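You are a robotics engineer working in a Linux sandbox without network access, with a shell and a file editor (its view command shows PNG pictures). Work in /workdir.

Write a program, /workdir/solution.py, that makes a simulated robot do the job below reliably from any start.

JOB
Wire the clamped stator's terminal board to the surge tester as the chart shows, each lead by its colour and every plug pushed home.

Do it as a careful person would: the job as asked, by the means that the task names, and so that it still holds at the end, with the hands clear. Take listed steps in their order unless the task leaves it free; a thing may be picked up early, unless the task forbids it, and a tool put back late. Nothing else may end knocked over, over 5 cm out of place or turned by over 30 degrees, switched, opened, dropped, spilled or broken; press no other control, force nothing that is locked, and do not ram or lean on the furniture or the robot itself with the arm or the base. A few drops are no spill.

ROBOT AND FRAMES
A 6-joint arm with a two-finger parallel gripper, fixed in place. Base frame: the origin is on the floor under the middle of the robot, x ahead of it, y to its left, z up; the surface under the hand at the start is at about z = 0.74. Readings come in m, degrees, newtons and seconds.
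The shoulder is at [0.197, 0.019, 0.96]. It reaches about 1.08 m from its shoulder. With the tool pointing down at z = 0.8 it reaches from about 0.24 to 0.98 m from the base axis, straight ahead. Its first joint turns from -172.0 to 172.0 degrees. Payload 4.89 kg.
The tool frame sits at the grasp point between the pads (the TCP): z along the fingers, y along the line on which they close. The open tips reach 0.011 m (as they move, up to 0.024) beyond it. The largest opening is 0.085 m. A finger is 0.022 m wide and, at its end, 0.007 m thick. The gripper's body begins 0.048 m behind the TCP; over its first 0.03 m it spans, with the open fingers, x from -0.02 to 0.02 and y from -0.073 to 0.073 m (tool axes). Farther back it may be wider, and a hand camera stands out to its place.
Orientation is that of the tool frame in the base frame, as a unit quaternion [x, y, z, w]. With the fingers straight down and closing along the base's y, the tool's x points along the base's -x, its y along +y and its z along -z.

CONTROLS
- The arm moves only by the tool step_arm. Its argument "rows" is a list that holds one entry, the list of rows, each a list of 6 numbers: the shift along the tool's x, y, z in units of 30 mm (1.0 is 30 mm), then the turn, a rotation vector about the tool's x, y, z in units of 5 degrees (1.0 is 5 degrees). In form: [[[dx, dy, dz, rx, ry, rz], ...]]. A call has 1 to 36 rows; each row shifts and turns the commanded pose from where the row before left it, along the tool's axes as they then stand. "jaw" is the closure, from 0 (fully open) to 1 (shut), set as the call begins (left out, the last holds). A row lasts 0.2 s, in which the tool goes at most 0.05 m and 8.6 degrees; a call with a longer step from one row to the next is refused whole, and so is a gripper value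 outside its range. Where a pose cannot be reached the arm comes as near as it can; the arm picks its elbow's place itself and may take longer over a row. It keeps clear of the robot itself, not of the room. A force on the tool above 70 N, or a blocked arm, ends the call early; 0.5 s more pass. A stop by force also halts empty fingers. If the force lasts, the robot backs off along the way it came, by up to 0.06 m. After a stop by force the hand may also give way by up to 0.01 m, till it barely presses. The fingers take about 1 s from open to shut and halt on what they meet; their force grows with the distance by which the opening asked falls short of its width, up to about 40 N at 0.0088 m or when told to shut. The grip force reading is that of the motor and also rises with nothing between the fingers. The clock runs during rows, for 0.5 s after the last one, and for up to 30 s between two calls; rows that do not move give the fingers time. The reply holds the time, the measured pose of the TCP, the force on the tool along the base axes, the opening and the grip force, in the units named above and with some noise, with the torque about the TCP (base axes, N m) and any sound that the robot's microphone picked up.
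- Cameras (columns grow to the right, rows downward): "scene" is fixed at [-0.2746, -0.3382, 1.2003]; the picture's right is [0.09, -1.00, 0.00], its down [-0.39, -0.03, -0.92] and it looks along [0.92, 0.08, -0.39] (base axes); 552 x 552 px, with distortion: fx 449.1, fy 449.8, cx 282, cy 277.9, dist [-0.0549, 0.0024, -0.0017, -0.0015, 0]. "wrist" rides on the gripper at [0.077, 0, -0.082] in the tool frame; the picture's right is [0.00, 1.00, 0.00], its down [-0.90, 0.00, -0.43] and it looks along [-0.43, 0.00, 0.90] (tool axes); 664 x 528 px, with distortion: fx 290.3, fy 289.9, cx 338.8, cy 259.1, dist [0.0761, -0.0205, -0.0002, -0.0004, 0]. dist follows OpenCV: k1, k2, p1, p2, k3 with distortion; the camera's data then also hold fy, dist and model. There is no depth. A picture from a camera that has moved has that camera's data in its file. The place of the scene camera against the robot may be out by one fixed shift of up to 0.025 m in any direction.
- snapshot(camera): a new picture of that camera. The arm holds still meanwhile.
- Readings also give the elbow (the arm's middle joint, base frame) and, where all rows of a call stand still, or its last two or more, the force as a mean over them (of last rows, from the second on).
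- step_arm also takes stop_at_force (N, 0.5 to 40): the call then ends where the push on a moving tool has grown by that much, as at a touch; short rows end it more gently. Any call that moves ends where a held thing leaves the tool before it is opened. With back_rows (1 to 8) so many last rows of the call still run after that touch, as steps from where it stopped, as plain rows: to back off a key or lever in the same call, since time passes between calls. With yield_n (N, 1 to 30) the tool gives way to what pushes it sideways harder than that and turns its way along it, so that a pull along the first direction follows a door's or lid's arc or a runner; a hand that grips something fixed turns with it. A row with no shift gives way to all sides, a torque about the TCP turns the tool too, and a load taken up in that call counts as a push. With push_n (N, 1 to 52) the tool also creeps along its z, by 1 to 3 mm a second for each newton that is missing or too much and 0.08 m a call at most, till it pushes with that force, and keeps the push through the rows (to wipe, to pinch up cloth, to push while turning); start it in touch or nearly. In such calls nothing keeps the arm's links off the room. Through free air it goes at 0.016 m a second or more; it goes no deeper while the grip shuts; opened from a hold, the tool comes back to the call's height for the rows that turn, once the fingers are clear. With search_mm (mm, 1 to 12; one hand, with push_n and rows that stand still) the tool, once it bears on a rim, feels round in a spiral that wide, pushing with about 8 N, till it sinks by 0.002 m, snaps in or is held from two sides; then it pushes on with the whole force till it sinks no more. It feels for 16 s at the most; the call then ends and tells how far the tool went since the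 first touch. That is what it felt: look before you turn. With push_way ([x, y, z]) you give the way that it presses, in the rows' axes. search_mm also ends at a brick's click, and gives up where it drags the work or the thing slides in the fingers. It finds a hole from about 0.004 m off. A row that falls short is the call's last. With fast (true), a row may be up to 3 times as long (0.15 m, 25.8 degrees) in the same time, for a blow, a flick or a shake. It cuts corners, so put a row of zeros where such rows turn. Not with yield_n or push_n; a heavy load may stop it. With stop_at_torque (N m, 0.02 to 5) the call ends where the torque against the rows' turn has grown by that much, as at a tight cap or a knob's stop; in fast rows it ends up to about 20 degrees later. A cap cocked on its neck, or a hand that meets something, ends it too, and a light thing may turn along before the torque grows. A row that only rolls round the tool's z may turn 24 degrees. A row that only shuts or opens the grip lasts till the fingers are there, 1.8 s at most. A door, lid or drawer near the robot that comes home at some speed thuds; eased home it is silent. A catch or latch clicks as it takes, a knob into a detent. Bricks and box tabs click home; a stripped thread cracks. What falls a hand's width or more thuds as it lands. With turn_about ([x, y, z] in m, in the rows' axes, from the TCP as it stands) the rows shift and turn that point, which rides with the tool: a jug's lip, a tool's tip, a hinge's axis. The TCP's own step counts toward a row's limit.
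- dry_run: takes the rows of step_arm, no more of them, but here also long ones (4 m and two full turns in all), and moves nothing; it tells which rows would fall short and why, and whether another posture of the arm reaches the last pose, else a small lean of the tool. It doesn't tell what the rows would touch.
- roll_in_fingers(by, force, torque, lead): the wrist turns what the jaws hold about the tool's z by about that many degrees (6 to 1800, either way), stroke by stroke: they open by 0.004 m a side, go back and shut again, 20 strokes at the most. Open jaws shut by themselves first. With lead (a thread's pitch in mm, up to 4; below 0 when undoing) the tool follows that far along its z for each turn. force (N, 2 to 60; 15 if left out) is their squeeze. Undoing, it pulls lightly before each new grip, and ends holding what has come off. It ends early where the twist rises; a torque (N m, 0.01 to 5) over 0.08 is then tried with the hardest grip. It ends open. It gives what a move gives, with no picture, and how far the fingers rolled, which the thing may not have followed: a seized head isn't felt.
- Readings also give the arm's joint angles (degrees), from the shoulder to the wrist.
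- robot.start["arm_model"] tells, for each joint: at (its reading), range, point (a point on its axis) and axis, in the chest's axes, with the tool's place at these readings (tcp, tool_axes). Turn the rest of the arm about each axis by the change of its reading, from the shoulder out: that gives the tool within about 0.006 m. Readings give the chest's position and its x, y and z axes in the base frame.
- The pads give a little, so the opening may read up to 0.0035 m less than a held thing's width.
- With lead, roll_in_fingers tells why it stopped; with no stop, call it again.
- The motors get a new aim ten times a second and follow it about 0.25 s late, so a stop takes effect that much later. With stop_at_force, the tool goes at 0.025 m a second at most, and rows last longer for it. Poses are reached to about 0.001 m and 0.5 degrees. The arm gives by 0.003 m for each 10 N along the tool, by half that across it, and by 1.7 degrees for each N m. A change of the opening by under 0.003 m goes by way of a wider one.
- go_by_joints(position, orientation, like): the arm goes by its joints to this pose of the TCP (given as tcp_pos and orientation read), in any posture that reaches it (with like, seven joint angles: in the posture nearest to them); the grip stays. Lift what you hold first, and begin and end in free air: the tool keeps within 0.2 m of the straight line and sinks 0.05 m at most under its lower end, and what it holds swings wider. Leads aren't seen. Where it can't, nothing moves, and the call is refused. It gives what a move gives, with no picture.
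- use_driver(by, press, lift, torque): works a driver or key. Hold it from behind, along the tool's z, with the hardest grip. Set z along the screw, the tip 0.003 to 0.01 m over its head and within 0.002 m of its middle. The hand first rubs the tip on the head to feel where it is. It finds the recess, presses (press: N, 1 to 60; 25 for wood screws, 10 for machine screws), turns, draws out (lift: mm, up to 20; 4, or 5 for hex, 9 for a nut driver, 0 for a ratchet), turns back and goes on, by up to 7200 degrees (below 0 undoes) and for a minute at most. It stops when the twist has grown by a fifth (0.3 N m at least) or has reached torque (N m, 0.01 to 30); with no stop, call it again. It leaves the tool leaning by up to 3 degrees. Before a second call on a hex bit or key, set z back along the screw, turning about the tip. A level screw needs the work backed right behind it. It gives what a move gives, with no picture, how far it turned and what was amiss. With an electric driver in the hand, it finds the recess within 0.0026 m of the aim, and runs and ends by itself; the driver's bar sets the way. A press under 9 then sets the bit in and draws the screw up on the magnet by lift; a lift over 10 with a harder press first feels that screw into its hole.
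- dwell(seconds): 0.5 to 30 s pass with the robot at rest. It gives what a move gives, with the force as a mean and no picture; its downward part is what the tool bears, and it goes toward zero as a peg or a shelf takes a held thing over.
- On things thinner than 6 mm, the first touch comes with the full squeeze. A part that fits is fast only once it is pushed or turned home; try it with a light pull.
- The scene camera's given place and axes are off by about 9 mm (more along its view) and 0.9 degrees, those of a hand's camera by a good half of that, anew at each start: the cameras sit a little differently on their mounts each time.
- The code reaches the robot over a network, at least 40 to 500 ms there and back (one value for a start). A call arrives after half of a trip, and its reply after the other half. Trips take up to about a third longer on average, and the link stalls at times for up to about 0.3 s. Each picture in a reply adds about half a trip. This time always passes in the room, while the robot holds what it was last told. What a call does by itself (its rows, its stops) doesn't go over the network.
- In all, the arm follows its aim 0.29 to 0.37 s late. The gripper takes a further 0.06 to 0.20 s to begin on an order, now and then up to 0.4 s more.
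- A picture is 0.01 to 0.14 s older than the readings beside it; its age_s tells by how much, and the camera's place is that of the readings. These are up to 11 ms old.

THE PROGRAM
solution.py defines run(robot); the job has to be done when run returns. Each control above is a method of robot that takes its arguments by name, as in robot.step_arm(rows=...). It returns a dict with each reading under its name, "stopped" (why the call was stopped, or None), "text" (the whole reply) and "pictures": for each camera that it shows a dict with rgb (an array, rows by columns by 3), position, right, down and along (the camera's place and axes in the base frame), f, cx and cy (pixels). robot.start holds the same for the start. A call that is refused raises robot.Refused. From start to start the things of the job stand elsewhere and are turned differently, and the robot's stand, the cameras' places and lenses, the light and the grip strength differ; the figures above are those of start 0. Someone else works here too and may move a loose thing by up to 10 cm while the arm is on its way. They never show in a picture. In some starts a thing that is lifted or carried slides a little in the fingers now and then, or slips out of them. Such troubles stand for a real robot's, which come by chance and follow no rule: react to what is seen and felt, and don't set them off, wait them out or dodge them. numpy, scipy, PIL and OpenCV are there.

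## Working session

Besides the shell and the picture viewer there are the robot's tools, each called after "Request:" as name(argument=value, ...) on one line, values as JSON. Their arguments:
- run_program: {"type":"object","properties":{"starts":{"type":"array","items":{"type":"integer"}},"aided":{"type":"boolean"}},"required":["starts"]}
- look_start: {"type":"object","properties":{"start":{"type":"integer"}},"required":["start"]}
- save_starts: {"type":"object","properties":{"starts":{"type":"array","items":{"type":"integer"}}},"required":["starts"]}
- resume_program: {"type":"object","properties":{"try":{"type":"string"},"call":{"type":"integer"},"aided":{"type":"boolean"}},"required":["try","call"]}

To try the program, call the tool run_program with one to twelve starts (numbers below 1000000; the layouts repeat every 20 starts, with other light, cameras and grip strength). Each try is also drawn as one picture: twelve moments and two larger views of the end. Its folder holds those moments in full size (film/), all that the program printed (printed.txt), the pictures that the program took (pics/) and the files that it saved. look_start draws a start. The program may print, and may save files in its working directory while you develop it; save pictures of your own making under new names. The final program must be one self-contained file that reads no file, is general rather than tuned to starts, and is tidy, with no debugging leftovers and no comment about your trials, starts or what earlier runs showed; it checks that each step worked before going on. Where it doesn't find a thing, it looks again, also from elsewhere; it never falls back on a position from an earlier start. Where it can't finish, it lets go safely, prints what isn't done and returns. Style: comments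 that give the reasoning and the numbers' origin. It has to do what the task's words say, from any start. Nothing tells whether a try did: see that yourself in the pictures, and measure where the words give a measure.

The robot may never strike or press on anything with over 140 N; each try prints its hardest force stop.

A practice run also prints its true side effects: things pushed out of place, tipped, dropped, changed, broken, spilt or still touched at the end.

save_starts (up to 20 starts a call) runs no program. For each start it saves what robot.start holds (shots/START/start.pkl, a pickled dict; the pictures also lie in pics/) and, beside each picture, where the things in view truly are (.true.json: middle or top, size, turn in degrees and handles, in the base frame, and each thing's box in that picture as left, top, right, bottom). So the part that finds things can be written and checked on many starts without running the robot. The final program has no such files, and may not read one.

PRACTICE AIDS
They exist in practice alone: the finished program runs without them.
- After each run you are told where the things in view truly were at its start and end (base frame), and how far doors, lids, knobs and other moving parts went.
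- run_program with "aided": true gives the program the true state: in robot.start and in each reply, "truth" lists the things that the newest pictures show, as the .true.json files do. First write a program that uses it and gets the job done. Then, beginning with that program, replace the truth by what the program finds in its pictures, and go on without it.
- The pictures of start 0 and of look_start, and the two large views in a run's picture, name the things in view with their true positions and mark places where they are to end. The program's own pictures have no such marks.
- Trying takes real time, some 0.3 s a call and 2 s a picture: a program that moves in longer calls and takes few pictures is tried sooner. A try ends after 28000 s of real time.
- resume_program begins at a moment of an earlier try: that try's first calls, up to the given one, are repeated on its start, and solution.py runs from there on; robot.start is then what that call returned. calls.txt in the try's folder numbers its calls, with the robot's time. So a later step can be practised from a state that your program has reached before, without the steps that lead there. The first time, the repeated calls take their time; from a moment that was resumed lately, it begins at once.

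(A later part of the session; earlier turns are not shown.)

```bash
cd /workdir && cat src/f_plugs.py src/w_job.py
```

```text
# ---------------------------------------------------------------- plugs

# A plug as measured in close pictures, along its axis from the body's front face.
PIN, BODY, BOOT, RADIUS, PIN_RADIUS = 0.016, 0.032, 0.010, 0.0075, 0.002


class Plug:
    """Middle of the body's front face and the way the pin points."""

    def __init__(self, colour, face, way, quality=0.0):
        self.colour, self.face, self.way, self.quality = colour, np.array(face, float), unit(way), quality

    def at(self, along):
        return self.face + self.way * along

    def gap(self, points):
        """Distance of points from the body's side, with the body thought as long as the whole plug."""
        along = np.clip((points - self.face) @ self.way, -BODY - BOOT, PIN / 2)
        return np.linalg.norm(points - self.face - along[..., None] * self.way, axis=-1) - RADIUS


class TopView:
    """A picture laid out on a level plane in the bench's frame, with each cell's likeness to the leads' colours."""

    CELL = 0.0015

    def __init__(self, view, bench, height, middle, reach):
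        self.bench, self.height = bench, height
        steps = np.arange(-reach, reach, self.CELL)
        self.corner = bench.local(middle)[:2] - reach
        u, v = np.meshgrid(self.corner[0] + reach + steps, self.corner[1] + reach + steps, indexing="ij")
        self.points = bench.origin + np.dstack([u, v, np.full_like(u, height)]) @ bench.frame
        uv = view.project(self.points)
        self.rgb = sample(view.rgb, uv)
        self.seen = view.inside(uv) & (sample(view.hand, uv) == 0) & ~bench.hides(view.pos, self.points)
        # The ground's brightness: a median over 6 cm, in which the thin leads do not count.
        grey = self.rgb.mean(2).astype(np.uint8)
        grey[~self.seen] = np.median(grey[self.seen]) if self.seen.any() else 0
        self.ground = cv2.medianBlur(grey, 41).astype(np.float32) + 1
        self.like = (likeness(self.rgb, self.ground) * self.seen[..., None]).astype(np.float32)

    def read(self, layer, points):
        cells = (self.bench.local(points)[..., :2] - self.corner) / self.CELL
        return sample(np.ascontiguousarray(layer, np.float32), cells[..., ::-1])

    def plugs(self, colour):
        """Rough poses of plugs of this colour that lie in the plane, best first."""
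        like = np.ascontiguousarray(self.like[..., COLOURS.index(colour)])
        thick = cv2.filter2D(like, -1, disc_kernel(0, 0.0055, self.CELL))
        around = cv2.filter2D(like, -1, disc_kernel(0.020, 0.025, self.CELL))
        middles = self.points[(thick > 0.55) & (around < 0.45) & (thick > cv2.dilate(thick, np.ones((5, 5))) - 0.12)]
        if len(middles) == 0:
            return []
        middles = middles[::len(middles) // 1500 + 1]
        tint = np.log(self.rgb.astype(np.float32) + 10)
        warm = tint[..., 0] - tint[..., 2]   # the brass pin is warmer than what lies beside it
        angles = np.radians(np.arange(0, 360, 10))
        ways = np.c_[np.cos(angles), np.sin(angles), 0 * angles]

        def mean(layer, along, across):
            """Mean over spots given in mm from the body's middle, for every middle and every way."""
            a, b = (m.reshape(-1, 1, 1) / 1000 for m in np.meshgrid(along, across))
            return self.read(layer, middles[:, None, None] + a * ways + b * np.cross(UP, ways)).mean(1)

        body = mean(like, (-13, -8, -3, 3, 8, 13), (-4.5, 0, 4.5))
        beside = mean(like, (-12, 0, 12), (-12.5, 12.5))
        ends = mean(like, (-23, 23), (-7, 7))
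        tail = mean(like, (-23, -27), (0,)) - mean(like, (37, 40), (0,))
        pin = np.clip(mean(warm, (24, 27, 30), (0,)) - mean(warm, (24, 27, 30), (-6, 6)), -0.1, 0.4)
        score = body - 0.6 * beside - 0.6 * ends + 0.25 * tail + pin
        found = []
        for i in np.argsort(-score.max(1)):
            way = ways[score[i].argmax()]
            if score[i].max() > 0.9 and all(p.gap(middles[i]) > 0.005 for p in found):
                found.append(Plug(colour, middles[i] + way * BODY / 2, way, score[i].max()))
        return found

    def trace(self, plug):
        """Points 6 mm apart along the cable from a plug's boot on, as far as its colour can be followed."""
        like = np.ascontiguousarray(self.like[..., COLOURS.index(plug.colour)])
        points, angle, blind = [np.r_[plug.at(-BODY - BOOT)[:2], self.bench.table + self.height]], bearing(-plug.way), 0
        turns = np.linspace(-0.6, 0.6, 13)
        while len(points) < 45 and blind < 4:
            ways = np.array([heading(angle + t) for t in turns])
            ahead = self.read(like, points[-1] + ways[:, None] * np.array([0.003, 0.006, 0.009, 0.012])[:, None]).mean(1)
            k = (ahead - 0.2 * np.abs(turns)).argmax()
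            blind = blind + 1 if ahead[k] < 0.15 else 0
            angle += turns[k]
            points.append(points[-1] + 0.006 * heading(angle))
        return np.array(points[:len(points) - blind])

    def clutter(self, points):
        """How much each place looks like some lead."""
        return self.read(self.like.max(2), points)


# The outline as rows of (place along the axis, radius, rounding, way the end faces or 0 for a side, angle from the middle).
OUTLINE = np.array([(-s, RADIUS, 0, 0, a) for s in np.linspace(0.003, BODY - 0.004, 6) for a in (-90, 90)]
                   + [(s, PIN_RADIUS, 0, 0, a) for s in (0.008, 0.011) for a in (-90, 90)]
                   + [(-BODY - s, 0.0041 - 0.12 * s, 0, 0, a) for s in (0.004, 0.0075) for a in (-90, 90)]
                   + [(-0.0016, RADIUS - 0.0016, 0.0016, 1, a) for a in (-55, -42, -30, 30, 42, 55)]
                   + [(0.003 - BODY, RADIUS - 0.003, 0.003, -1, a) for a in (-80, -65, 65, 80)]
                   + [(PIN - 0.001, 0.0002, 0.001, 1, a) for a in (-20, 0, 20)])


def outline(face, way, eye, table=OUTLINE):
    """Points on the outline of a plug, or of many, as seen from `eye`, and the outward normals there."""
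    def dot(a, b):
        return (a * b).sum(-1, keepdims=True)

    along, radius, rounding, sense, angle = table.T[:, :, None]
    face, way = face[..., None, :], way[..., None, :]
    middle = face + way * along
    near = eye - face - way * dot(eye - face, way)
    distance = np.sqrt(dot(near, near))
    near = near / distance
    # A side's edge is where the sight line grazes it; of a rim, the half shows that reaches farther out.
    angle = np.where(sense == 0, np.sign(angle) * np.arccos(np.minimum(radius / distance, 0.9)), np.radians(angle))
    half = np.where(sense * dot(middle - eye, way) < 0, -1, 1)
    radial = half * near * np.cos(angle) + np.cross(way, near) * np.sin(angle)
    spot = middle + radius * radial
    normal = unit(np.cross(np.cross(way, radial), spot - eye) + 1e-12)
    normal = np.where(sense == 0, radial, normal * np.sign(dot(normal, radial + sense * way)))
    return spot + rounding * normal, normal


def fit_plug(views, guess, doubt, spans=(0.004, 0.0025, 0.0015)):
    """Fit a plug's pose to its edges in the pictures.  `doubt(face, way)` gives further misses that should be zero.

    The quality is the share of outline points that found an edge within 0.5 mm or 0.7 pixels."""
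    across = unit(np.cross(guess.way, UP if abs(guess.way[2]) < 0.9 else heading(0)))
    turns = np.array([across, np.cross(guess.way, across)])

    def pose(x):
        return guess.face + x[:3], unit(guess.way + x[3:5] @ turns)

    x = np.zeros(6)   # shift, turn, and the pixels by which blur and shading move every edge outward
    for span in spans:
        seen = []
        for view in views:
            points, normals = outline(*pose(x), view.pos)
            uv = view.project(points)
            out = view.project(points + 0.001 * normals) - uv
            per_mm = np.linalg.norm(out, axis=1)
            out /= per_mm[:, None] + 1e-9
            steps = np.arange(-1, 1.001, 0.04) * max(span * 1000 * np.median(per_mm), 2.5)
            line = uv[:, None] + out[:, None] * steps[None, :, None]
            change = sample(view.tones, line + 0.5 * out[:, None]) - sample(view.tones, line - 0.5 * out[:, None])
            slope = np.linalg.norm(change, axis=2)
            peak = (slope * np.exp(-0.7 * (steps / steps[-1]) ** 2)).argmax(1)
            weight = np.maximum(slope - 0.6 * slope[np.arange(len(peak)), peak][:, None], 0)
            weight *= np.abs(steps[None] - steps[peak][:, None]) < 1.5
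            edge = uv + out * ((weight * steps).sum(1) / (weight.sum(1) + 1e-9))[:, None]
            use = view.inside(uv, 4) & (slope[np.arange(len(peak)), peak] > 3)
            seen.append((view, edge, out, use, np.maximum(0.7, 0.5 * per_mm)))

        def edge_misses(x):
            return np.concatenate([(((view.project(outline(*pose(x), view.pos)[0]) - edge) * out).sum(1) + x[5]) * use
                                   for view, edge, out, use, _ in seen])

        def misses(x):
            m = edge_misses(x) / 0.35
            return np.r_[np.sign(m) * np.sqrt(4 * np.log1p(m * m / 4)), doubt(*pose(x)), x[5] / 0.2]

        x = least_squares(misses, x, x_scale=[0.001] * 3 + [0.03] * 2 + [0.3], max_nfev=12).x
    good = (np.abs(edge_misses(x)) < np.concatenate([s[4] for s in seen])) & np.concatenate([s[3] for s in seen])
    return Plug(guess.colour, *pose(x), good.mean())


# Spots on one side of a held plug, as in OUTLINE, and their weights; a weight below 0 wants no edge there.
FLANK = np.array([(s / 1000, PIN_RADIUS, 0, 0, 90, 0.7) for s in range(6, 14)]
                 + [(s / 1000, PIN_RADIUS, 0, 0, 90, -0.7) for s in range(18, 22)]
                 + [(-s / 1000, 0.0072, 0, 0, 90, 0.5) for s in range(1, 5)]
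                 + [(-BODY - s / 1000, 0.0041 - 0.00012 * s, 0, 0, 90, 0.7) for s in range(4, 10)]
                 + [(-BODY - BOOT - s / 1000, 0.0033, 0, 0, 90, -0.5) for s in range(2, 5)]
                 + [(PIN - 0.002, 0.0001, 0.002, 1, a, 1.5) for a in (0, 30)]
                 + [(-0.0016, RADIUS - 0.0018, 0.0016, 1, a, 1.2) for a in (28, 40, 52, 65)]
                 + [(0.003 - BODY, RADIUS - 0.003, 0.003, -1, a, 0.7) for a in (60, 75)]
                 + [(0.0003 - BODY - BOOT, 0.0025, 0.0003, -1, a, 0.8) for a in (50, 65)])


def plug_between_fingers(sights, held):
    """Face and way in tool axes of the plug in the hand, from pictures (view, tool pose) with different backgrounds.

    Between flat pads a plug can only slide and turn in the tool's xz plane, so that plane is searched.  An edge
    counts as far as it shows on both sides of the plug and in every picture, which one of the background does not."""
    middle, slant = held[0] - held[1] * BODY / 2, np.arctan2(held[1][0], held[1][2])
    table = np.vstack([FLANK[:, :5], FLANK[:, :5] * [1, 1, 1, 1, -1]])
    camera, (place, axes) = sights[0]
    best = np.zeros(4)   # turn, slide along the axis, across it, and sideways with the fingers
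    for spans, counts in (((0, 0, 0, 0.002), (1, 1, 1, 41)), ((0.72, 0.014, 0.004, 0), (37, 41, 5, 1)),
                          ((0, 0, 0, 0.001), (1, 1, 1, 21)), ((0.06, 0.0015, 0.002, 0), (13, 11, 9, 1))):
        tries = np.array([m.ravel() for m in np.meshgrid(*(b + np.linspace(-s, s, c) for b, s, c in zip(best, spans, counts)))]).T
        ways = np.c_[np.sin(slant + tries[:, 0]), 0 * tries[:, 0], np.cos(slant + tries[:, 0])]
        faces = middle + ways * (BODY / 2 + tries[:, 1:2]) + np.cross([0, 1, 0], ways) * tries[:, 2:3] + [0, 1, 0] * tries[:, 3:]
        points, normals = outline(place + faces @ axes.T, ways @ axes.T, camera.pos, table)
        pixels = [camera.project(points + side * normals) for side in (-0.0004, 0.0004)]
        edges = []
        for view, _ in sights:
            inner, outer = (sample(view.tones, uv) for uv in pixels)
            edges.append(np.tanh(np.linalg.norm(outer - inner, axis=2) / (inner + outer + 60).sum(2) / 0.07) ** 0.7)
        edge = (np.min(edges, axis=0) + np.mean(edges, axis=0)) / 2
        score = np.minimum(*np.split(edge, 2, axis=1)) @ FLANK[:, 5] - np.abs(tries) @ (2, 50, 200, 0)
        k = score.argmax()
        best = tries[k]
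    return faces[k], ways[k]

# ---------------------------------------------------------------- getting about and looking

CAMERA = np.array([0.077, 0.0, -0.082])
SIGHT = unit([-0.24, 0.0, 0.97])   # in tool axes: the middle of that part of the picture which the fingers leave free


class Scout:
    """Moves the empty hand round the bench and looks."""

    def __init__(self, robot):
        self.robot, self.arm = robot, Arm(robot)
        self.base = self.arm.kin.base
        self.bench = None
        self.standing = {}    # socket: colour of the plug that is home in it
        self.last_seen = {}   # colour: where a loose plug of it was seen last

    def obstacles(self, half=0.008, top=BODY + BOOT + 0.003):
        """The fixed things and a box round every standing plug."""
        plugs = [(u - half, u + half, v - half, v + half, h + top) for u, v, h in self.bench.local(self.bench.sockets[list(self.standing)])]
        return np.vstack([self.bench.boxes, np.reshape(plugs, (-1, 5))])

    def with_arches(self):
        """The fixed things and the space in which the springy cables of standing plugs arch, up to 0.16 m high."""
        if not self.bench:
            return None
        v = self.bench.local(self.bench.sockets[list(self.standing)])[:, 1]
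        return np.vstack([self.bench.boxes] + [(-0.12, 0.06, x - 0.06, x + 0.06, 0.16) for x in v])

    def clearance(self, path, opening, kin=None, boxes=None):
        """For each pose the gap between hand or arm and the things on the bench; -1 where the arm cannot take the pose."""
        kin = kin or self.arm.kin
        places, axes = np.array([p for p, _ in path]), np.array([R for _, R in path])
        q = kin.joints(places, axes)
        good = kin.within(q)
        gaps = np.where(good, 1.0, -1.0)
        if self.bench is not None and good.any():
            balls = hand_balls(opening)
            points = np.concatenate([places[good, None] + np.einsum("nij,kj->nki", axes[good], balls[:, :3]), kin.forward(q[good])[2]], 1)
            radii = np.r_[balls[:, 3], 0.065, 0.08, 0.075, 0.065]   # the hand, then the forearm and the wrist's housings
            # The finger tips may come right down to the table, so they are not held against it.
            over_table = points[..., 2] - self.bench.table + np.where(radii < 0.005, 0.03, 0)
            gaps[good] = (np.minimum(self.bench.room(points, self.obstacles() if boxes is None else boxes), over_table) - radii).min(1)
        return gaps

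    def passable(self, path, opening, gap, kin=None):
        """Whether the arm can run through all the poses, keeping this gap and with no joint passing its end stop."""
        q = (kin or self.arm.kin).joints(np.array([p for p, _ in path]), np.array([R for _, R in path]))
        return np.abs(np.diff(q, axis=0)).max(initial=0) < 0.5 and self.clearance(path, opening, kin).min() > gap

    def swing(self, a, b):
        """Poses from a to b with every joint turning evenly, which keeps them all within their ranges."""
        kin = self.arm.kin
        qa, qb = kin.joints(*a)[0], kin.joints(*b)[0]
        if np.isnan(qa + qb).any():
            return between(a, b)
        n = int(np.abs(qb - qa).max() / np.radians(2)) + 2
        places, axes, _ = kin.forward(np.linspace(qa, qb, n + 1)[1:-1])
        return list(zip(places, axes)) + [b]

    def raised(self, pose, z):
        """The pose lifted towards height z, drawn in or out from the shoulder as far as the arm's reach asks."""
        inward = heading(bearing(self.base - pose[0]))
        for share in (1, 0.7, 0.4):
            for back in sorted(np.arange(-0.1, 0.2, 0.01), key=abs):
                lifted = (pose[0] + UP * share * max(z - pose[0][2], 0) + inward * back, pose[1])
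                if self.clearance([lifted], 0.03)[0] > 0 and self.passable(between(pose, lifted), 0.03, -0.01):
                    return lifted
        return pose

    def travel(self, goal, kin=None, opening=None, settle=2):
        """Take the empty hand to a pose, over the top of the leads that stand in the sockets."""
        arm = self.arm
        if kin not in (None, arm.kin):
            self.change_posture(kin, bearing(goal[0] - self.base))
        start = arm.aim
        table = self.bench.table if self.bench else 0.74
        ways = []
        for height in (0.17, 0.23, 0.30, 0.37):
            a, b = self.raised(start, table + height), self.raised(goal, table + height)
            over = self.swing(a, b)
            gap = min(min(p[2] for p, _ in over) - table - 0.12, self.clearance(over, 0.085, boxes=self.with_arches()).min())
            ways.append((gap, between(start, a) + over + between(b, goal)))
            if gap > 0.02:
                break
        if not arm.follow(max(ways, key=lambda w: w[0])[1], opening=opening, settle=settle):
            raise Trouble(f"the arm was stopped on its way: {arm.reading['stopped'] or 'out of reach'}")
        arm.trim()

    def change_posture(self, kin, towards):
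        """The wrist is turned over high above the table and near the base, where nothing stands."""
        towards = np.clip(towards, -1.2, 1.2)
        place = np.r_[self.base[:2], 1.13] + 0.45 * heading(towards)
        if self.bench:
            self.travel((place, tool_axes(towards, 0.5, np.pi - self.arm.kin.sense * 0.9)), settle=0)
        self.arm.go_by_joints(place, tool_axes(towards, 0.5, np.pi - kin.sense * 0.9 if kin.sense > 0 else np.pi), kin)
        if self.arm.kin is not kin:
            raise Trouble("the wrist did not turn over")

    def viewpoint(self, target, distance, yaw=None, lean=0.25, roll=0.0):
        """The free pose nearest to one that looks at the target along `yaw`, `lean` from straight down."""
        yaw = bearing(target - self.base) if yaw is None else yaw
        poses, costs = [], []
        for farther in (0, 0.06, 0.12):
            for turn in np.radians([0, -15, 15, -30, 30, -50, 50, -75, 75, -110, 110]):
                for more in np.radians(np.arange(-24, 50, 6)):
                    sight = heading(yaw + turn) * np.sin(lean + more) - UP * np.cos(lean + more)
                    axes = Rot.from_rotvec(sight * roll).as_matrix() @ tool_axes(yaw + turn, lean + more + np.arcsin(-SIGHT[0]), np.pi)
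                    poses.append((target - sight * (distance + farther) - axes @ CAMERA, axes))
                    costs.append(abs(more) + 0.4 * abs(turn) + 6 * farther)
        costs = np.where(self.clearance(poses, 0.085) > 0.03, costs, np.inf)
        if np.isinf(costs.min()):
            raise Trouble("no pose to look from")
        return poses[costs.argmin()]

    def look_at(self, target, distance, **how):
        self.travel(self.viewpoint(target, distance, **how), opening=0.085)
        return self.arm.look()

    def survey(self):
        """Find both panels, then fit them and the hand camera's mount to views from several sides."""
        start, base, z = self.robot.start, self.base, 0.74 + PANEL_HEIGHT
        guesses = []
        for name in ("scene", "wrist"):
            boards, testers = find_panels(View(start["pictures"][name]), z, base)
            pair = side_by_side(boards, testers)
            if pair:
                guesses.insert(0, (pair[0][:3] + pair[1][:3]) / 2)
            guesses += [b[:3] for b in boards[:1]]
        own = bearing(self.arm.pose[0] - base)
        sweep = [np.r_[base[:2], z] + 0.55 * heading(np.clip(own + a, -1.5, 1.5)) for a in (0, 0.6, -0.6, 1.2, -1.2, 1.8)]
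        self.change_posture(self.arm.postures[0], bearing((guesses + sweep)[0] - base))
        for guess in guesses[:1] + sweep:
            view = self.look_at(guess, 0.40)
            panels = side_by_side(*find_panels(view, z, base))
            if panels:
                break
        else:
            raise Trouble("the terminal board and the tester were not found")
        self.bench = bench = Bench(panels)
        views = [view]
        for v, distance, turn, lean, roll in ((0.03, 0.24, -0.5, 0.3, -0.9), (-0.03, 0.24, 0.5, 0.3, 0.9), (0, 0.22, 0, 0.75, 0)):
            views.append(self.look_at(bench.at(0, v, PANEL_HEIGHT), distance, yaw=bench.yaw + turn, lean=lean, roll=roll))
        for reach in (0.006, 0.003, 0.002):
            sightings = [(view, p, i, ring_centre(view, point, reach))
                         for view in views for p in (0, 1) for i, point in enumerate(grid_points(panels[p]))]
            sightings = [s for s in sightings if s[3] is not None]
            self.arm.mount, panels, miss = calibrate(sightings, panels)
        self.bench = Bench(panels)
        note("survey", len(sightings), miss, self.arm.mount, panels)
        return views

    def colours_of_sockets(self, views):
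        """The lead's colour for each of the twelve sockets, from the chart.  The tester's own rings tell which group is its."""
        bench = self.bench
        circle = 0.008 * np.array([heading(a) for a in np.linspace(0, 2 * np.pi, 24)])
        rings = np.array([np.median(sample(view.rgb, view.project(bench.sockets[6:, None] + circle)), axis=1) for view in views])
        # Glare only adds light, so each ring is taken from the view in which it is darkest but one.
        rings = name_colours(rings[np.argsort(rings.sum(2), axis=0)[1], np.arange(6)])[0]
        for distance, turn, lean in ((0.38, 0, 0.9), (0.33, 0.3, 1.0), (0.43, -0.3, 0.8), (0.30, 0, 0.8)):
            groups = read_chart(self.look_at(bench.at(0.28, 0, 0.12), distance, yaw=bench.yaw + turn, lean=lean), bench)
            if groups:
                return groups[1] + groups[0] if groups[0] == rings != groups[1] else groups[0] + groups[1]
        raise Trouble("the chart could not be read")

    def lying(self, view, rough):
        """A plug's pose from one picture.  Its height is taken as known, since shadows spoil a guess from its size."""
        rest = rough.at(-BODY / 2)[2]
        return fit_plug([view], rough, lambda face, way: [((face - way * BODY / 2)[2] - rest) / 0.0004, (way[2] - rough.way[2]) / 0.02])

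    def overview(self, target, distance=0.37, turn=0.0):
        """Look down at the table.  Returns the view, the plugs that lie there and the places of things that may be plugs."""
        view = self.look_at(target, distance, yaw=self.bench.yaw + turn)
        top = TopView(view, self.bench, RADIUS, target, 0.33)
        plugs, doubtful = [], []
        for colour in COLOURS:
            for rough in top.plugs(colour)[:3] if list(self.standing.values()).count(colour) < 2 else []:
                plug = self.lying(view, rough)
                if plug.quality > 0.75 and plug.quality + rough.quality > 1.85:
                    plugs.append(plug)
                    self.last_seen[colour] = plug.face
                elif rough.quality > 1.1:
                    doubtful.append(rough)
        return view, plugs, doubtful

    def find(self, colour):
        """A view that shows a loose plug of this colour, and all the plugs in that view."""
        bench = self.bench
        hint = bench.local(self.last_seen.get(colour, bench.origin))
        places = [(0.05, 0.33), (0.05, -0.33), (-0.1, 0.2), (-0.1, -0.2), (-0.1, 0.45), (-0.1, -0.45)]
        places.sort(key=lambda p: np.hypot(p[0] - hint[0], p[1] - hint[1]))
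        looks = [(bench.at(*p), 0.37, 0.0) for p in places] + [(bench.at(*p), 0.3, -0.6 * np.sign(p[1])) for p in places]
        closer = 3
        while looks:
            view, plugs, doubtful = self.overview(*looks.pop(0))
            if any(p.colour == colour for p in plugs):
                return view, plugs
            for rough in [p for p in doubtful if p.colour == colour][:min(closer, 1)]:
                closer -= 1
                looks.insert(0, (rough.at(-BODY / 2), 0.25, 0.0))
        raise Trouble(f"no loose {colour} plug was found")
```

```bash
cd /workdir && cat src/x_hands.py
```

```text
# ---------------------------------------------------------------- taking a plug and pushing it home

PAD_CORNER = np.array([-0.011, 0.0, 0.024])   # the corner of a nearly shut pad that is lowest in a leaning hand
ROUND_PLUG = 0.024   # opening that clears a plug by 4.5 mm a side, too little to gather a cable in with it


def plug_in_hand(slant):
    """Face and way, in tool axes, of a plug taken from the table at this angle between its pin and the fingers.

    The pads' corner reaches 6.5 mm below the plug's axis, 1 mm short of the table, and the middle of the line
    of contact is 23 mm behind the face, so that the tips stay well off the panel."""
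    way = np.array([np.sin(slant), 0, np.cos(slant)])
    above = np.array([np.cos(slant), 0, -np.sin(slant)])
    return PAD_CORNER + 0.0065 * above + (0.0065 * (np.tan(slant) - 1 / np.tan(slant)) / 2 + 0.023) * way, way


def grasp_pose(plug, slant):
    axes = tool_axes(bearing(plug.way), np.pi / 2 - slant + np.arcsin(plug.way[2]), np.pi)
    return plug.face - axes @ plug_in_hand(slant)[0], axes


def upright_pose(point, held, yaw):
    """The pose in which the held plug points straight down with its face at `point`, the fingers leaning out along `yaw`."""
    face, way = held
    axes = tool_axes(yaw, np.arctan2(way[0], way[2]), 0)
    axes = Rot.from_rotvec(np.cross(axes @ way, -UP)).as_matrix() @ axes
    return point - axes @ face, axes


def moved(pose, shift):
    return pose[0] + shift, pose[1]


def finger_points(pose, opening):
    """Points in the middle of both fingers' ends, which are 3.5 mm thick to either side."""
    return pose[0] + np.array([(x, s * (opening / 2 + 0.0035), z) for s in (-1, 1) for x in (-0.009, 0, 0.009)
                               for z in (0.021, 0.012, 0.003)]) @ pose[1].T


def fingers_fit(pose, opening, others):
    return all(other.gap(finger_points(pose, opening)).min() > 0.0045 for other in others)


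class Hands(Scout):
    """Takes plugs from the table and puts them into sockets."""

    LOOK_UP = 0.05    # height over the grasp from which the plug is seen between the fingers

    def carry_path(self, start, held, socket, yaw, kin, gap):
        """Poses that take a held plug to above a socket and turn it upright, or None.

        The way leads over the table in front of the panels, so that the cable trails there and not over the
        sockets, and high enough to pass over the other leads."""
        bench, face = self.bench, held[0]
        a = Rot.from_matrix(start[1]).as_euler("ZYZ")
        here = bench.local(start[0] + start[1] @ face)
        for high in (0.18, 0.155, 0.13) if len(self.standing) > 1 else (0.13,):
            goal = upright_pose(bench.sockets[socket] + UP * (high - PANEL_HEIGHT), held, yaw)
            b, there = Rot.from_matrix(goal[1]).as_euler("ZYZ"), bench.local(goal[0] + goal[1] @ face)
            roll = np.sign((kin.joints(*goal) - kin.joints(*start))[0, 5])
            if np.isnan(roll):
                continue
            turn = np.array([wrap(b[0] - a[0]), b[1] - a[1], roll * ((roll * (b[2] - a[2])) % (2 * np.pi))])
            for lane, rise in ((-0.10, 0.06), (-0.10, 0.12), (-0.13, 0.06), (-0.05, 0.12)):
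                corners = np.array([here, (*here[:2], max(rise, here[2])), (min(lane, here[0]), np.clip(here[1], -0.25, 0.25), high),
                                    (lane, there[1], high), there])
                marks = np.r_[0, np.cumsum(np.linalg.norm(np.diff(corners, axis=0), axis=1) + 1e-6)]
                along = np.linspace(0, marks[-1], 70)
                points = bench.origin + np.array([np.interp(along, marks, c) for c in corners.T]).T @ bench.frame
                for begin, end in ((0.15, 0.85), (0.4, 1.0), (0.0, 0.5), (0.65, 1.0)):
                    share = ramp((along - marks[1]) / (marks[-1] - marks[1]), begin, end)
                    axes = Rot.from_euler("ZYZ", a + share[:, None] * turn).as_matrix()
                    path = list(zip(points - axes @ face, axes))
                    if self.passable(path, 0.015, gap, kin):
                        return path
        return None

    def insertion_yaws(self, held, socket, kin):
        """The directions of the fingers with which a plug so held can go into the socket, with their gaps to other leads."""
        yaws = self.bench.yaw + np.radians(np.arange(-90, 91, 10))
        home = [upright_pose(self.bench.sockets[socket] - UP * 0.002, held, yaw) for yaw in yaws]
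        good = self.clearance(home, ROUND_PLUG, kin) > 0.001
        for shift in (lambda axes: UP * 0.09, lambda axes: axes[:, 2] * -0.07):
            good &= self.clearance([moved(pose, shift(pose[1])) for pose in home], ROUND_PLUG, kin) > 0
        # A standing plug's cable arches up to 7 cm over the panel.
        return yaws[good], self.clearance(home, ROUND_PLUG, kin, self.obstacles(0.02, 0.07))[good]

    def plan(self, plug, others, socket):
        """The best way to take this plug and put it in: (cost, posture, slant, yaw at the socket), or None."""
        bench = self.bench
        mate = [s for s, colour in self.standing.items() if colour == plug.colour]
        side = np.sign(((bench.sockets[mate[0]] if mate else plug.face) - bench.sockets[socket]) @ bench.left)
        options = []
        for kin in self.arm.postures:
            for slant in np.radians([30, 35, 40, 45]):
                grasp, held = grasp_pose(plug, slant), plug_in_hand(slant)
                if (self.clearance([grasp, moved(grasp, UP * self.LOOK_UP)], ROUND_PLUG, kin).min() < 0.003
                        or not fingers_fit(grasp, ROUND_PLUG, others)):
                    continue
                for yaw, gap in zip(*self.insertion_yaws(held, socket, kin)):
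                    roll = np.sign((kin.joints(*upright_pose(bench.sockets[socket], held, yaw)) - kin.joints(*grasp))[0, 5])
                    # The cable ends up on the side to which the hand rolls; a hand turned that way lets it fall to the front.
                    cost = (abs(yaw - bench.yaw - roll * 0.9) + 0.8 * (roll != side) + 3 * abs(slant - np.radians(32))
                            + 25 * max(-gap, 0) + 0.4 * (kin is not self.arm.kin) + 0.3 * (kin.sense > 0))
                    options.append((cost, kin, slant, yaw))
        for cost, kin, slant, yaw in sorted(options, key=lambda o: o[0])[:20]:
            if self.carry_path(grasp_pose(plug, slant), plug_in_hand(slant), socket, yaw, kin, 0.002):
                return cost, kin, slant, yaw
        return None

    def reach(self, goal, **options):
        """Go to a pose in two legs; the second makes up for what the joints' friction left over in the first."""
        arm = self.arm
        short = moved(goal, unit(arm.aim[0] - goal[0]) * 0.012)
        if not arm.go(*short, step=0.02, settle=2, **options):
            return False
        return arm.go(goal[0] + short[0] - arm.pose[0], goal[1], step=0.004, settle=2, **options)

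    def grip_plug(self, plug, kin, pose_for):
        """Look at a lying plug once more from just above and close the fingers on it.  Returns the plug as gripped."""
        arm = self.arm
        self.travel(moved(pose_for(plug), UP * self.LOOK_UP), kin, opening=ROUND_PLUG)
        near = self.lying(arm.look(), plug)
        note("near", near.quality, (near.face - plug.face) * 1000, near.way[2])
        if near.quality < 0.6:
            raise Trouble(f"the {plug.colour} plug is not where it was seen")
        pose = pose_for(near)
        if self.clearance([pose], ROUND_PLUG)[0] < 0:
            raise Trouble(f"there is no room for the hand at the {plug.colour} plug")
        self.reach(pose, stop_at_force=7)
        # A finger that stands on a cable stays 4 mm high, which still gives a grip.
        if arm.pose[0][2] - pose[0][2] > 0.005:
            raise Trouble(f"the fingers did not get down beside the {plug.colour} plug")
        arm.grip(0)
        arm.trim()
        note("grip", arm.width, (arm.pose[0] - pose[0]) * 1000, arm.force)
        if not 0.0125 < arm.width < 0.0162:
            raise Trouble(f"the fingers closed to {arm.width * 1000:.1f} mm, not on the {plug.colour} plug alone")
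        return near

    def carry(self, path, **options):
        if not self.arm.follow(path, **{"step": 0.03, "settle": 2, **options}) or self.arm.width < 0.0125:
            raise Trouble("the plug slipped out of the fingers" if self.arm.width < 0.0125 else "the hand was stopped on its way")

    def connect(self, plug, socket, kin, slant, yaw):
        """Take a plug to its socket and push it home.  If it will not go in, it is laid back on the table."""
        arm = self.arm
        plug = self.grip_plug(plug, kin, lambda p: grasp_pose(p, slant))
        place, axes = arm.pose
        held = (plug.face - place) @ axes * [1, 0, 1], unit(plug.way @ axes * [1, 0, 1])
        path = self.carry_path(arm.aim, held, socket, yaw, kin, -0.004)
        if not path:
            raise Trouble(f"there is no way from here to the socket for the {plug.colour} plug")
        try:
            self.carry(path)
            self.seat(held, socket, yaw, path[-1])
        except Trouble:
            if arm.width > 0.0125:
                self.lay_back(path)
            raise
        self.standing[socket] = plug.colour
        self.withdraw()

    def lay_back(self, path):
        """Take the held plug back along the way it came and lower it till it touches."""
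        arm = self.arm
        k = np.argmin([np.linalg.norm((p - arm.pose[0])[:2]) + 0.1 * np.linalg.norm(R - arm.pose[1]) for p, R in path])
        arm.go(np.r_[arm.aim[0][:2], path[k][0][2]], step=0.02, settle=0)
        back = between(arm.aim, path[k]) + [pose for pose in path[k::-1] if pose[0][2] > path[0][0][2] + 0.03]
        arm.follow(back, step=0.03)
        arm.go(*path[0], step=0.004, stop_at_force=3)

    def measure_hold(self, held):
        """The plug's place in the fingers, seen against two backgrounds."""
        arm = self.arm
        sights = [(arm.look(), arm.pose)]
        self.carry([moved(arm.aim, -0.015 * UP - 0.02 * self.bench.away)])
        sights.append((arm.look(), arm.pose))
        face, way = plug_between_fingers(sights, held)
        turn = np.arctan2(way[0], way[2]) - np.arctan2(held[1][0], held[1][2])
        shift = face - way * BODY / 2 - held[0] + held[1] * BODY / 2
        note("held", *held, np.degrees(turn), shift * 1000)
        # The pictures tell the turn to 3 degrees and the slide to 1 mm; within that, the grasp itself tells more.
        if abs(turn) < np.radians(5) and np.linalg.norm(shift[::2]) < 0.003:
            return np.array([held[0][0], face[1], held[0][2]]), held[1]
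        return face, way

    def seat(self, held, socket, yaw, above):
        """Push the held plug home, until it snaps."""
        arm, point = self.arm, self.bench.sockets[socket]
        tried = []
        for _ in range(3):
            held = self.measure_hold(held)
            yaws = [y for y in self.insertion_yaws(held, socket, arm.kin)[0] if all(abs(y - t) > 0.3 for t in tried)
                    and self.passable(between(arm.aim, upright_pose(point + UP * 0.09, held, y)), 0.015, 0)]
            if not yaws or not 0.25 < held[1][0] < 0.75:
                raise Trouble("the plug has slid in the fingers")
            yaw = min(yaws, key=lambda y: abs(y - yaw))
            high = (arm.aim[0] + arm.aim[1] @ held[0] - point)[2]
            self.carry(between(arm.aim, upright_pose(point + UP * high, held, yaw)), settle=0)
            home = upright_pose(point, held, yaw)
            if not arm.go(*moved(home, UP * (PIN + 0.008)), step=0.02, settle=2, stop_at_force=9):
                tried.append(yaw)
            else:
                for stroke in range(7):
                    outcome = self.push_in(home)
                    if outcome == "home":
                        return
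                    if outcome == "missed":
                        break
                    self.rake(home, stroke)
            arm.trim()
            self.carry([moved(arm.aim, UP * 0.03)], step=0.01, settle=0)
            self.carry([moved(arm.aim, UP * (above[0][2] - arm.aim[0][2]))])
        raise Trouble("the plug did not go into its socket")

    def push_in(self, home):
        """From just above a socket: "home", "missed", or "pinched" if the pin is in and the plug stops short unsnapped."""
        arm = self.arm

        def height():
            return (arm.pose[0] - home[0])[2]

        off = (arm.aim[0] - arm.pose[0]) * [1, 1, 0]   # what the joints' friction has left over
        arm.heard = ""
        arm.go(*moved(home, off + UP * 0.005), step=0.003, settle=2, stop_at_force=6)
        note("in", (arm.pose[0] - home[0]) * 1000, arm.force)
        if height() > 0.009:
            # The mouth takes the pin from 1.5 mm off; from farther it has to be felt for.
            arm.send([np.zeros(6)] * 2, push_n=8, search_mm=7, push_way=(-UP @ home[1]).tolist())
            arm.trim()
            note("felt", (arm.pose[0] - home[0]) * 1000, arm.force)
            if height() > 0.009 or arm.width < 0.0125:
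                return "missed"
        # The detent takes some 12 N and the arm gives 3 mm for 10 N; from about 22 N on the plug slides in the fingers.
        for depth in (0.0065, 0.009, 0.0115):
            arm.go(np.r_[arm.aim[0][:2], home[0][2] - depth], step=0.002, settle=3)
            note("home", (arm.pose[0] - home[0]) * 1000, arm.force, arm.heard)
            if arm.force[2] > (12 if "snap" in arm.heard else 21) or arm.reading["stopped"]:
                break
        return "home" if "snap" in arm.heard else "pinched"

    def rake(self, home, stroke):
        """Draw the pin out and use it to push aside a cable that has got under the plug."""
        arm, bench = self.arm, self.bench
        # The plug's face has stopped on a 4 mm cable, so this much higher the pin's tip is 1 mm over the panel.
        centre = (np.r_[home[0][:2], arm.pose[0][2] + 0.0142], home[1])
        arm.go(np.r_[arm.aim[0][:2], centre[0][2] + 0.002], step=0.004, settle=2)
        note("rake", stroke, arm.force)
        arm.look()
        angles = bench.yaw + np.arange(16) * np.pi / 8
        steps = np.arange(0.003, 0.064, 0.003)
        free = [np.argmax(np.r_[self.clearance([moved(centre, heading(a) * s) for s in steps], 0.015) < 0.003, True]) * 0.003 for a in angles]

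        def spot(angle, distance, up=0.0):
            room = np.interp(angle, angles, free, period=2 * np.pi)
            return moved(centre, heading(angle) * min(distance, room) + UP * up)

        if stroke in (0, 2, 5):
            reach = 0.02 + 0.012 * stroke
            path = [spot(2 * np.pi * t, reach * min(t, 1)) for t in np.linspace(0, 2, 97)]
        else:
            angle = bench.yaw + {1: np.pi, 3: 0, 4: np.pi / 2, 6: -np.pi / 2}[stroke]
            path = [spot(0, 0, 0.02), spot(angle + np.pi, 0.016, 0.02), spot(angle + np.pi, 0.016), spot(angle, 0.06)]
        arm.follow(path + [centre], step=0.008, settle=2, stop_at_force=8)
        if np.linalg.norm(arm.aim[0] - centre[0]) > 0.001:
            arm.go(*moved(arm.aim, UP * 0.003), step=0.004, settle=0)
            arm.go(*moved(centre, UP * 0.003), step=0.004, settle=2)
        arm.look()

    def withdraw(self):
        """Open, and leave along the fingers and then upward.  A pull of 9 N on a cable would draw its plug."""
        arm = self.arm
        arm.go(*arm.pose, settle=0)
        arm.grip(ROUND_PLUG)
        arm.trim()
        free = arm.go(arm.aim[0] - arm.aim[1][:, 2] * 0.06, step=0.02, stop_at_force=4)
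        for turn in (0, 0.5 * np.pi, -0.5 * np.pi, np.pi, 0, None):
            if free and arm.follow(between(arm.aim, self.raised(arm.aim, self.bench.table + 0.23)), stop_at_force=4):
                return
            note("hooked", arm.force, self.bench.local(arm.pose[0]))
            arm.look()
            if turn is None:
                raise Trouble("the hand is caught in a cable")
            # Give the cable slack and step out from under it.
            aside = moved(arm.aim, heading(bearing(arm.aim[1][:, 2]) + turn) * 0.04 - UP * 0.01)
            if self.passable(between(arm.aim, aside), ROUND_PLUG, 0.002):
                arm.go(*aside, stop_at_force=3)
            free = True
```

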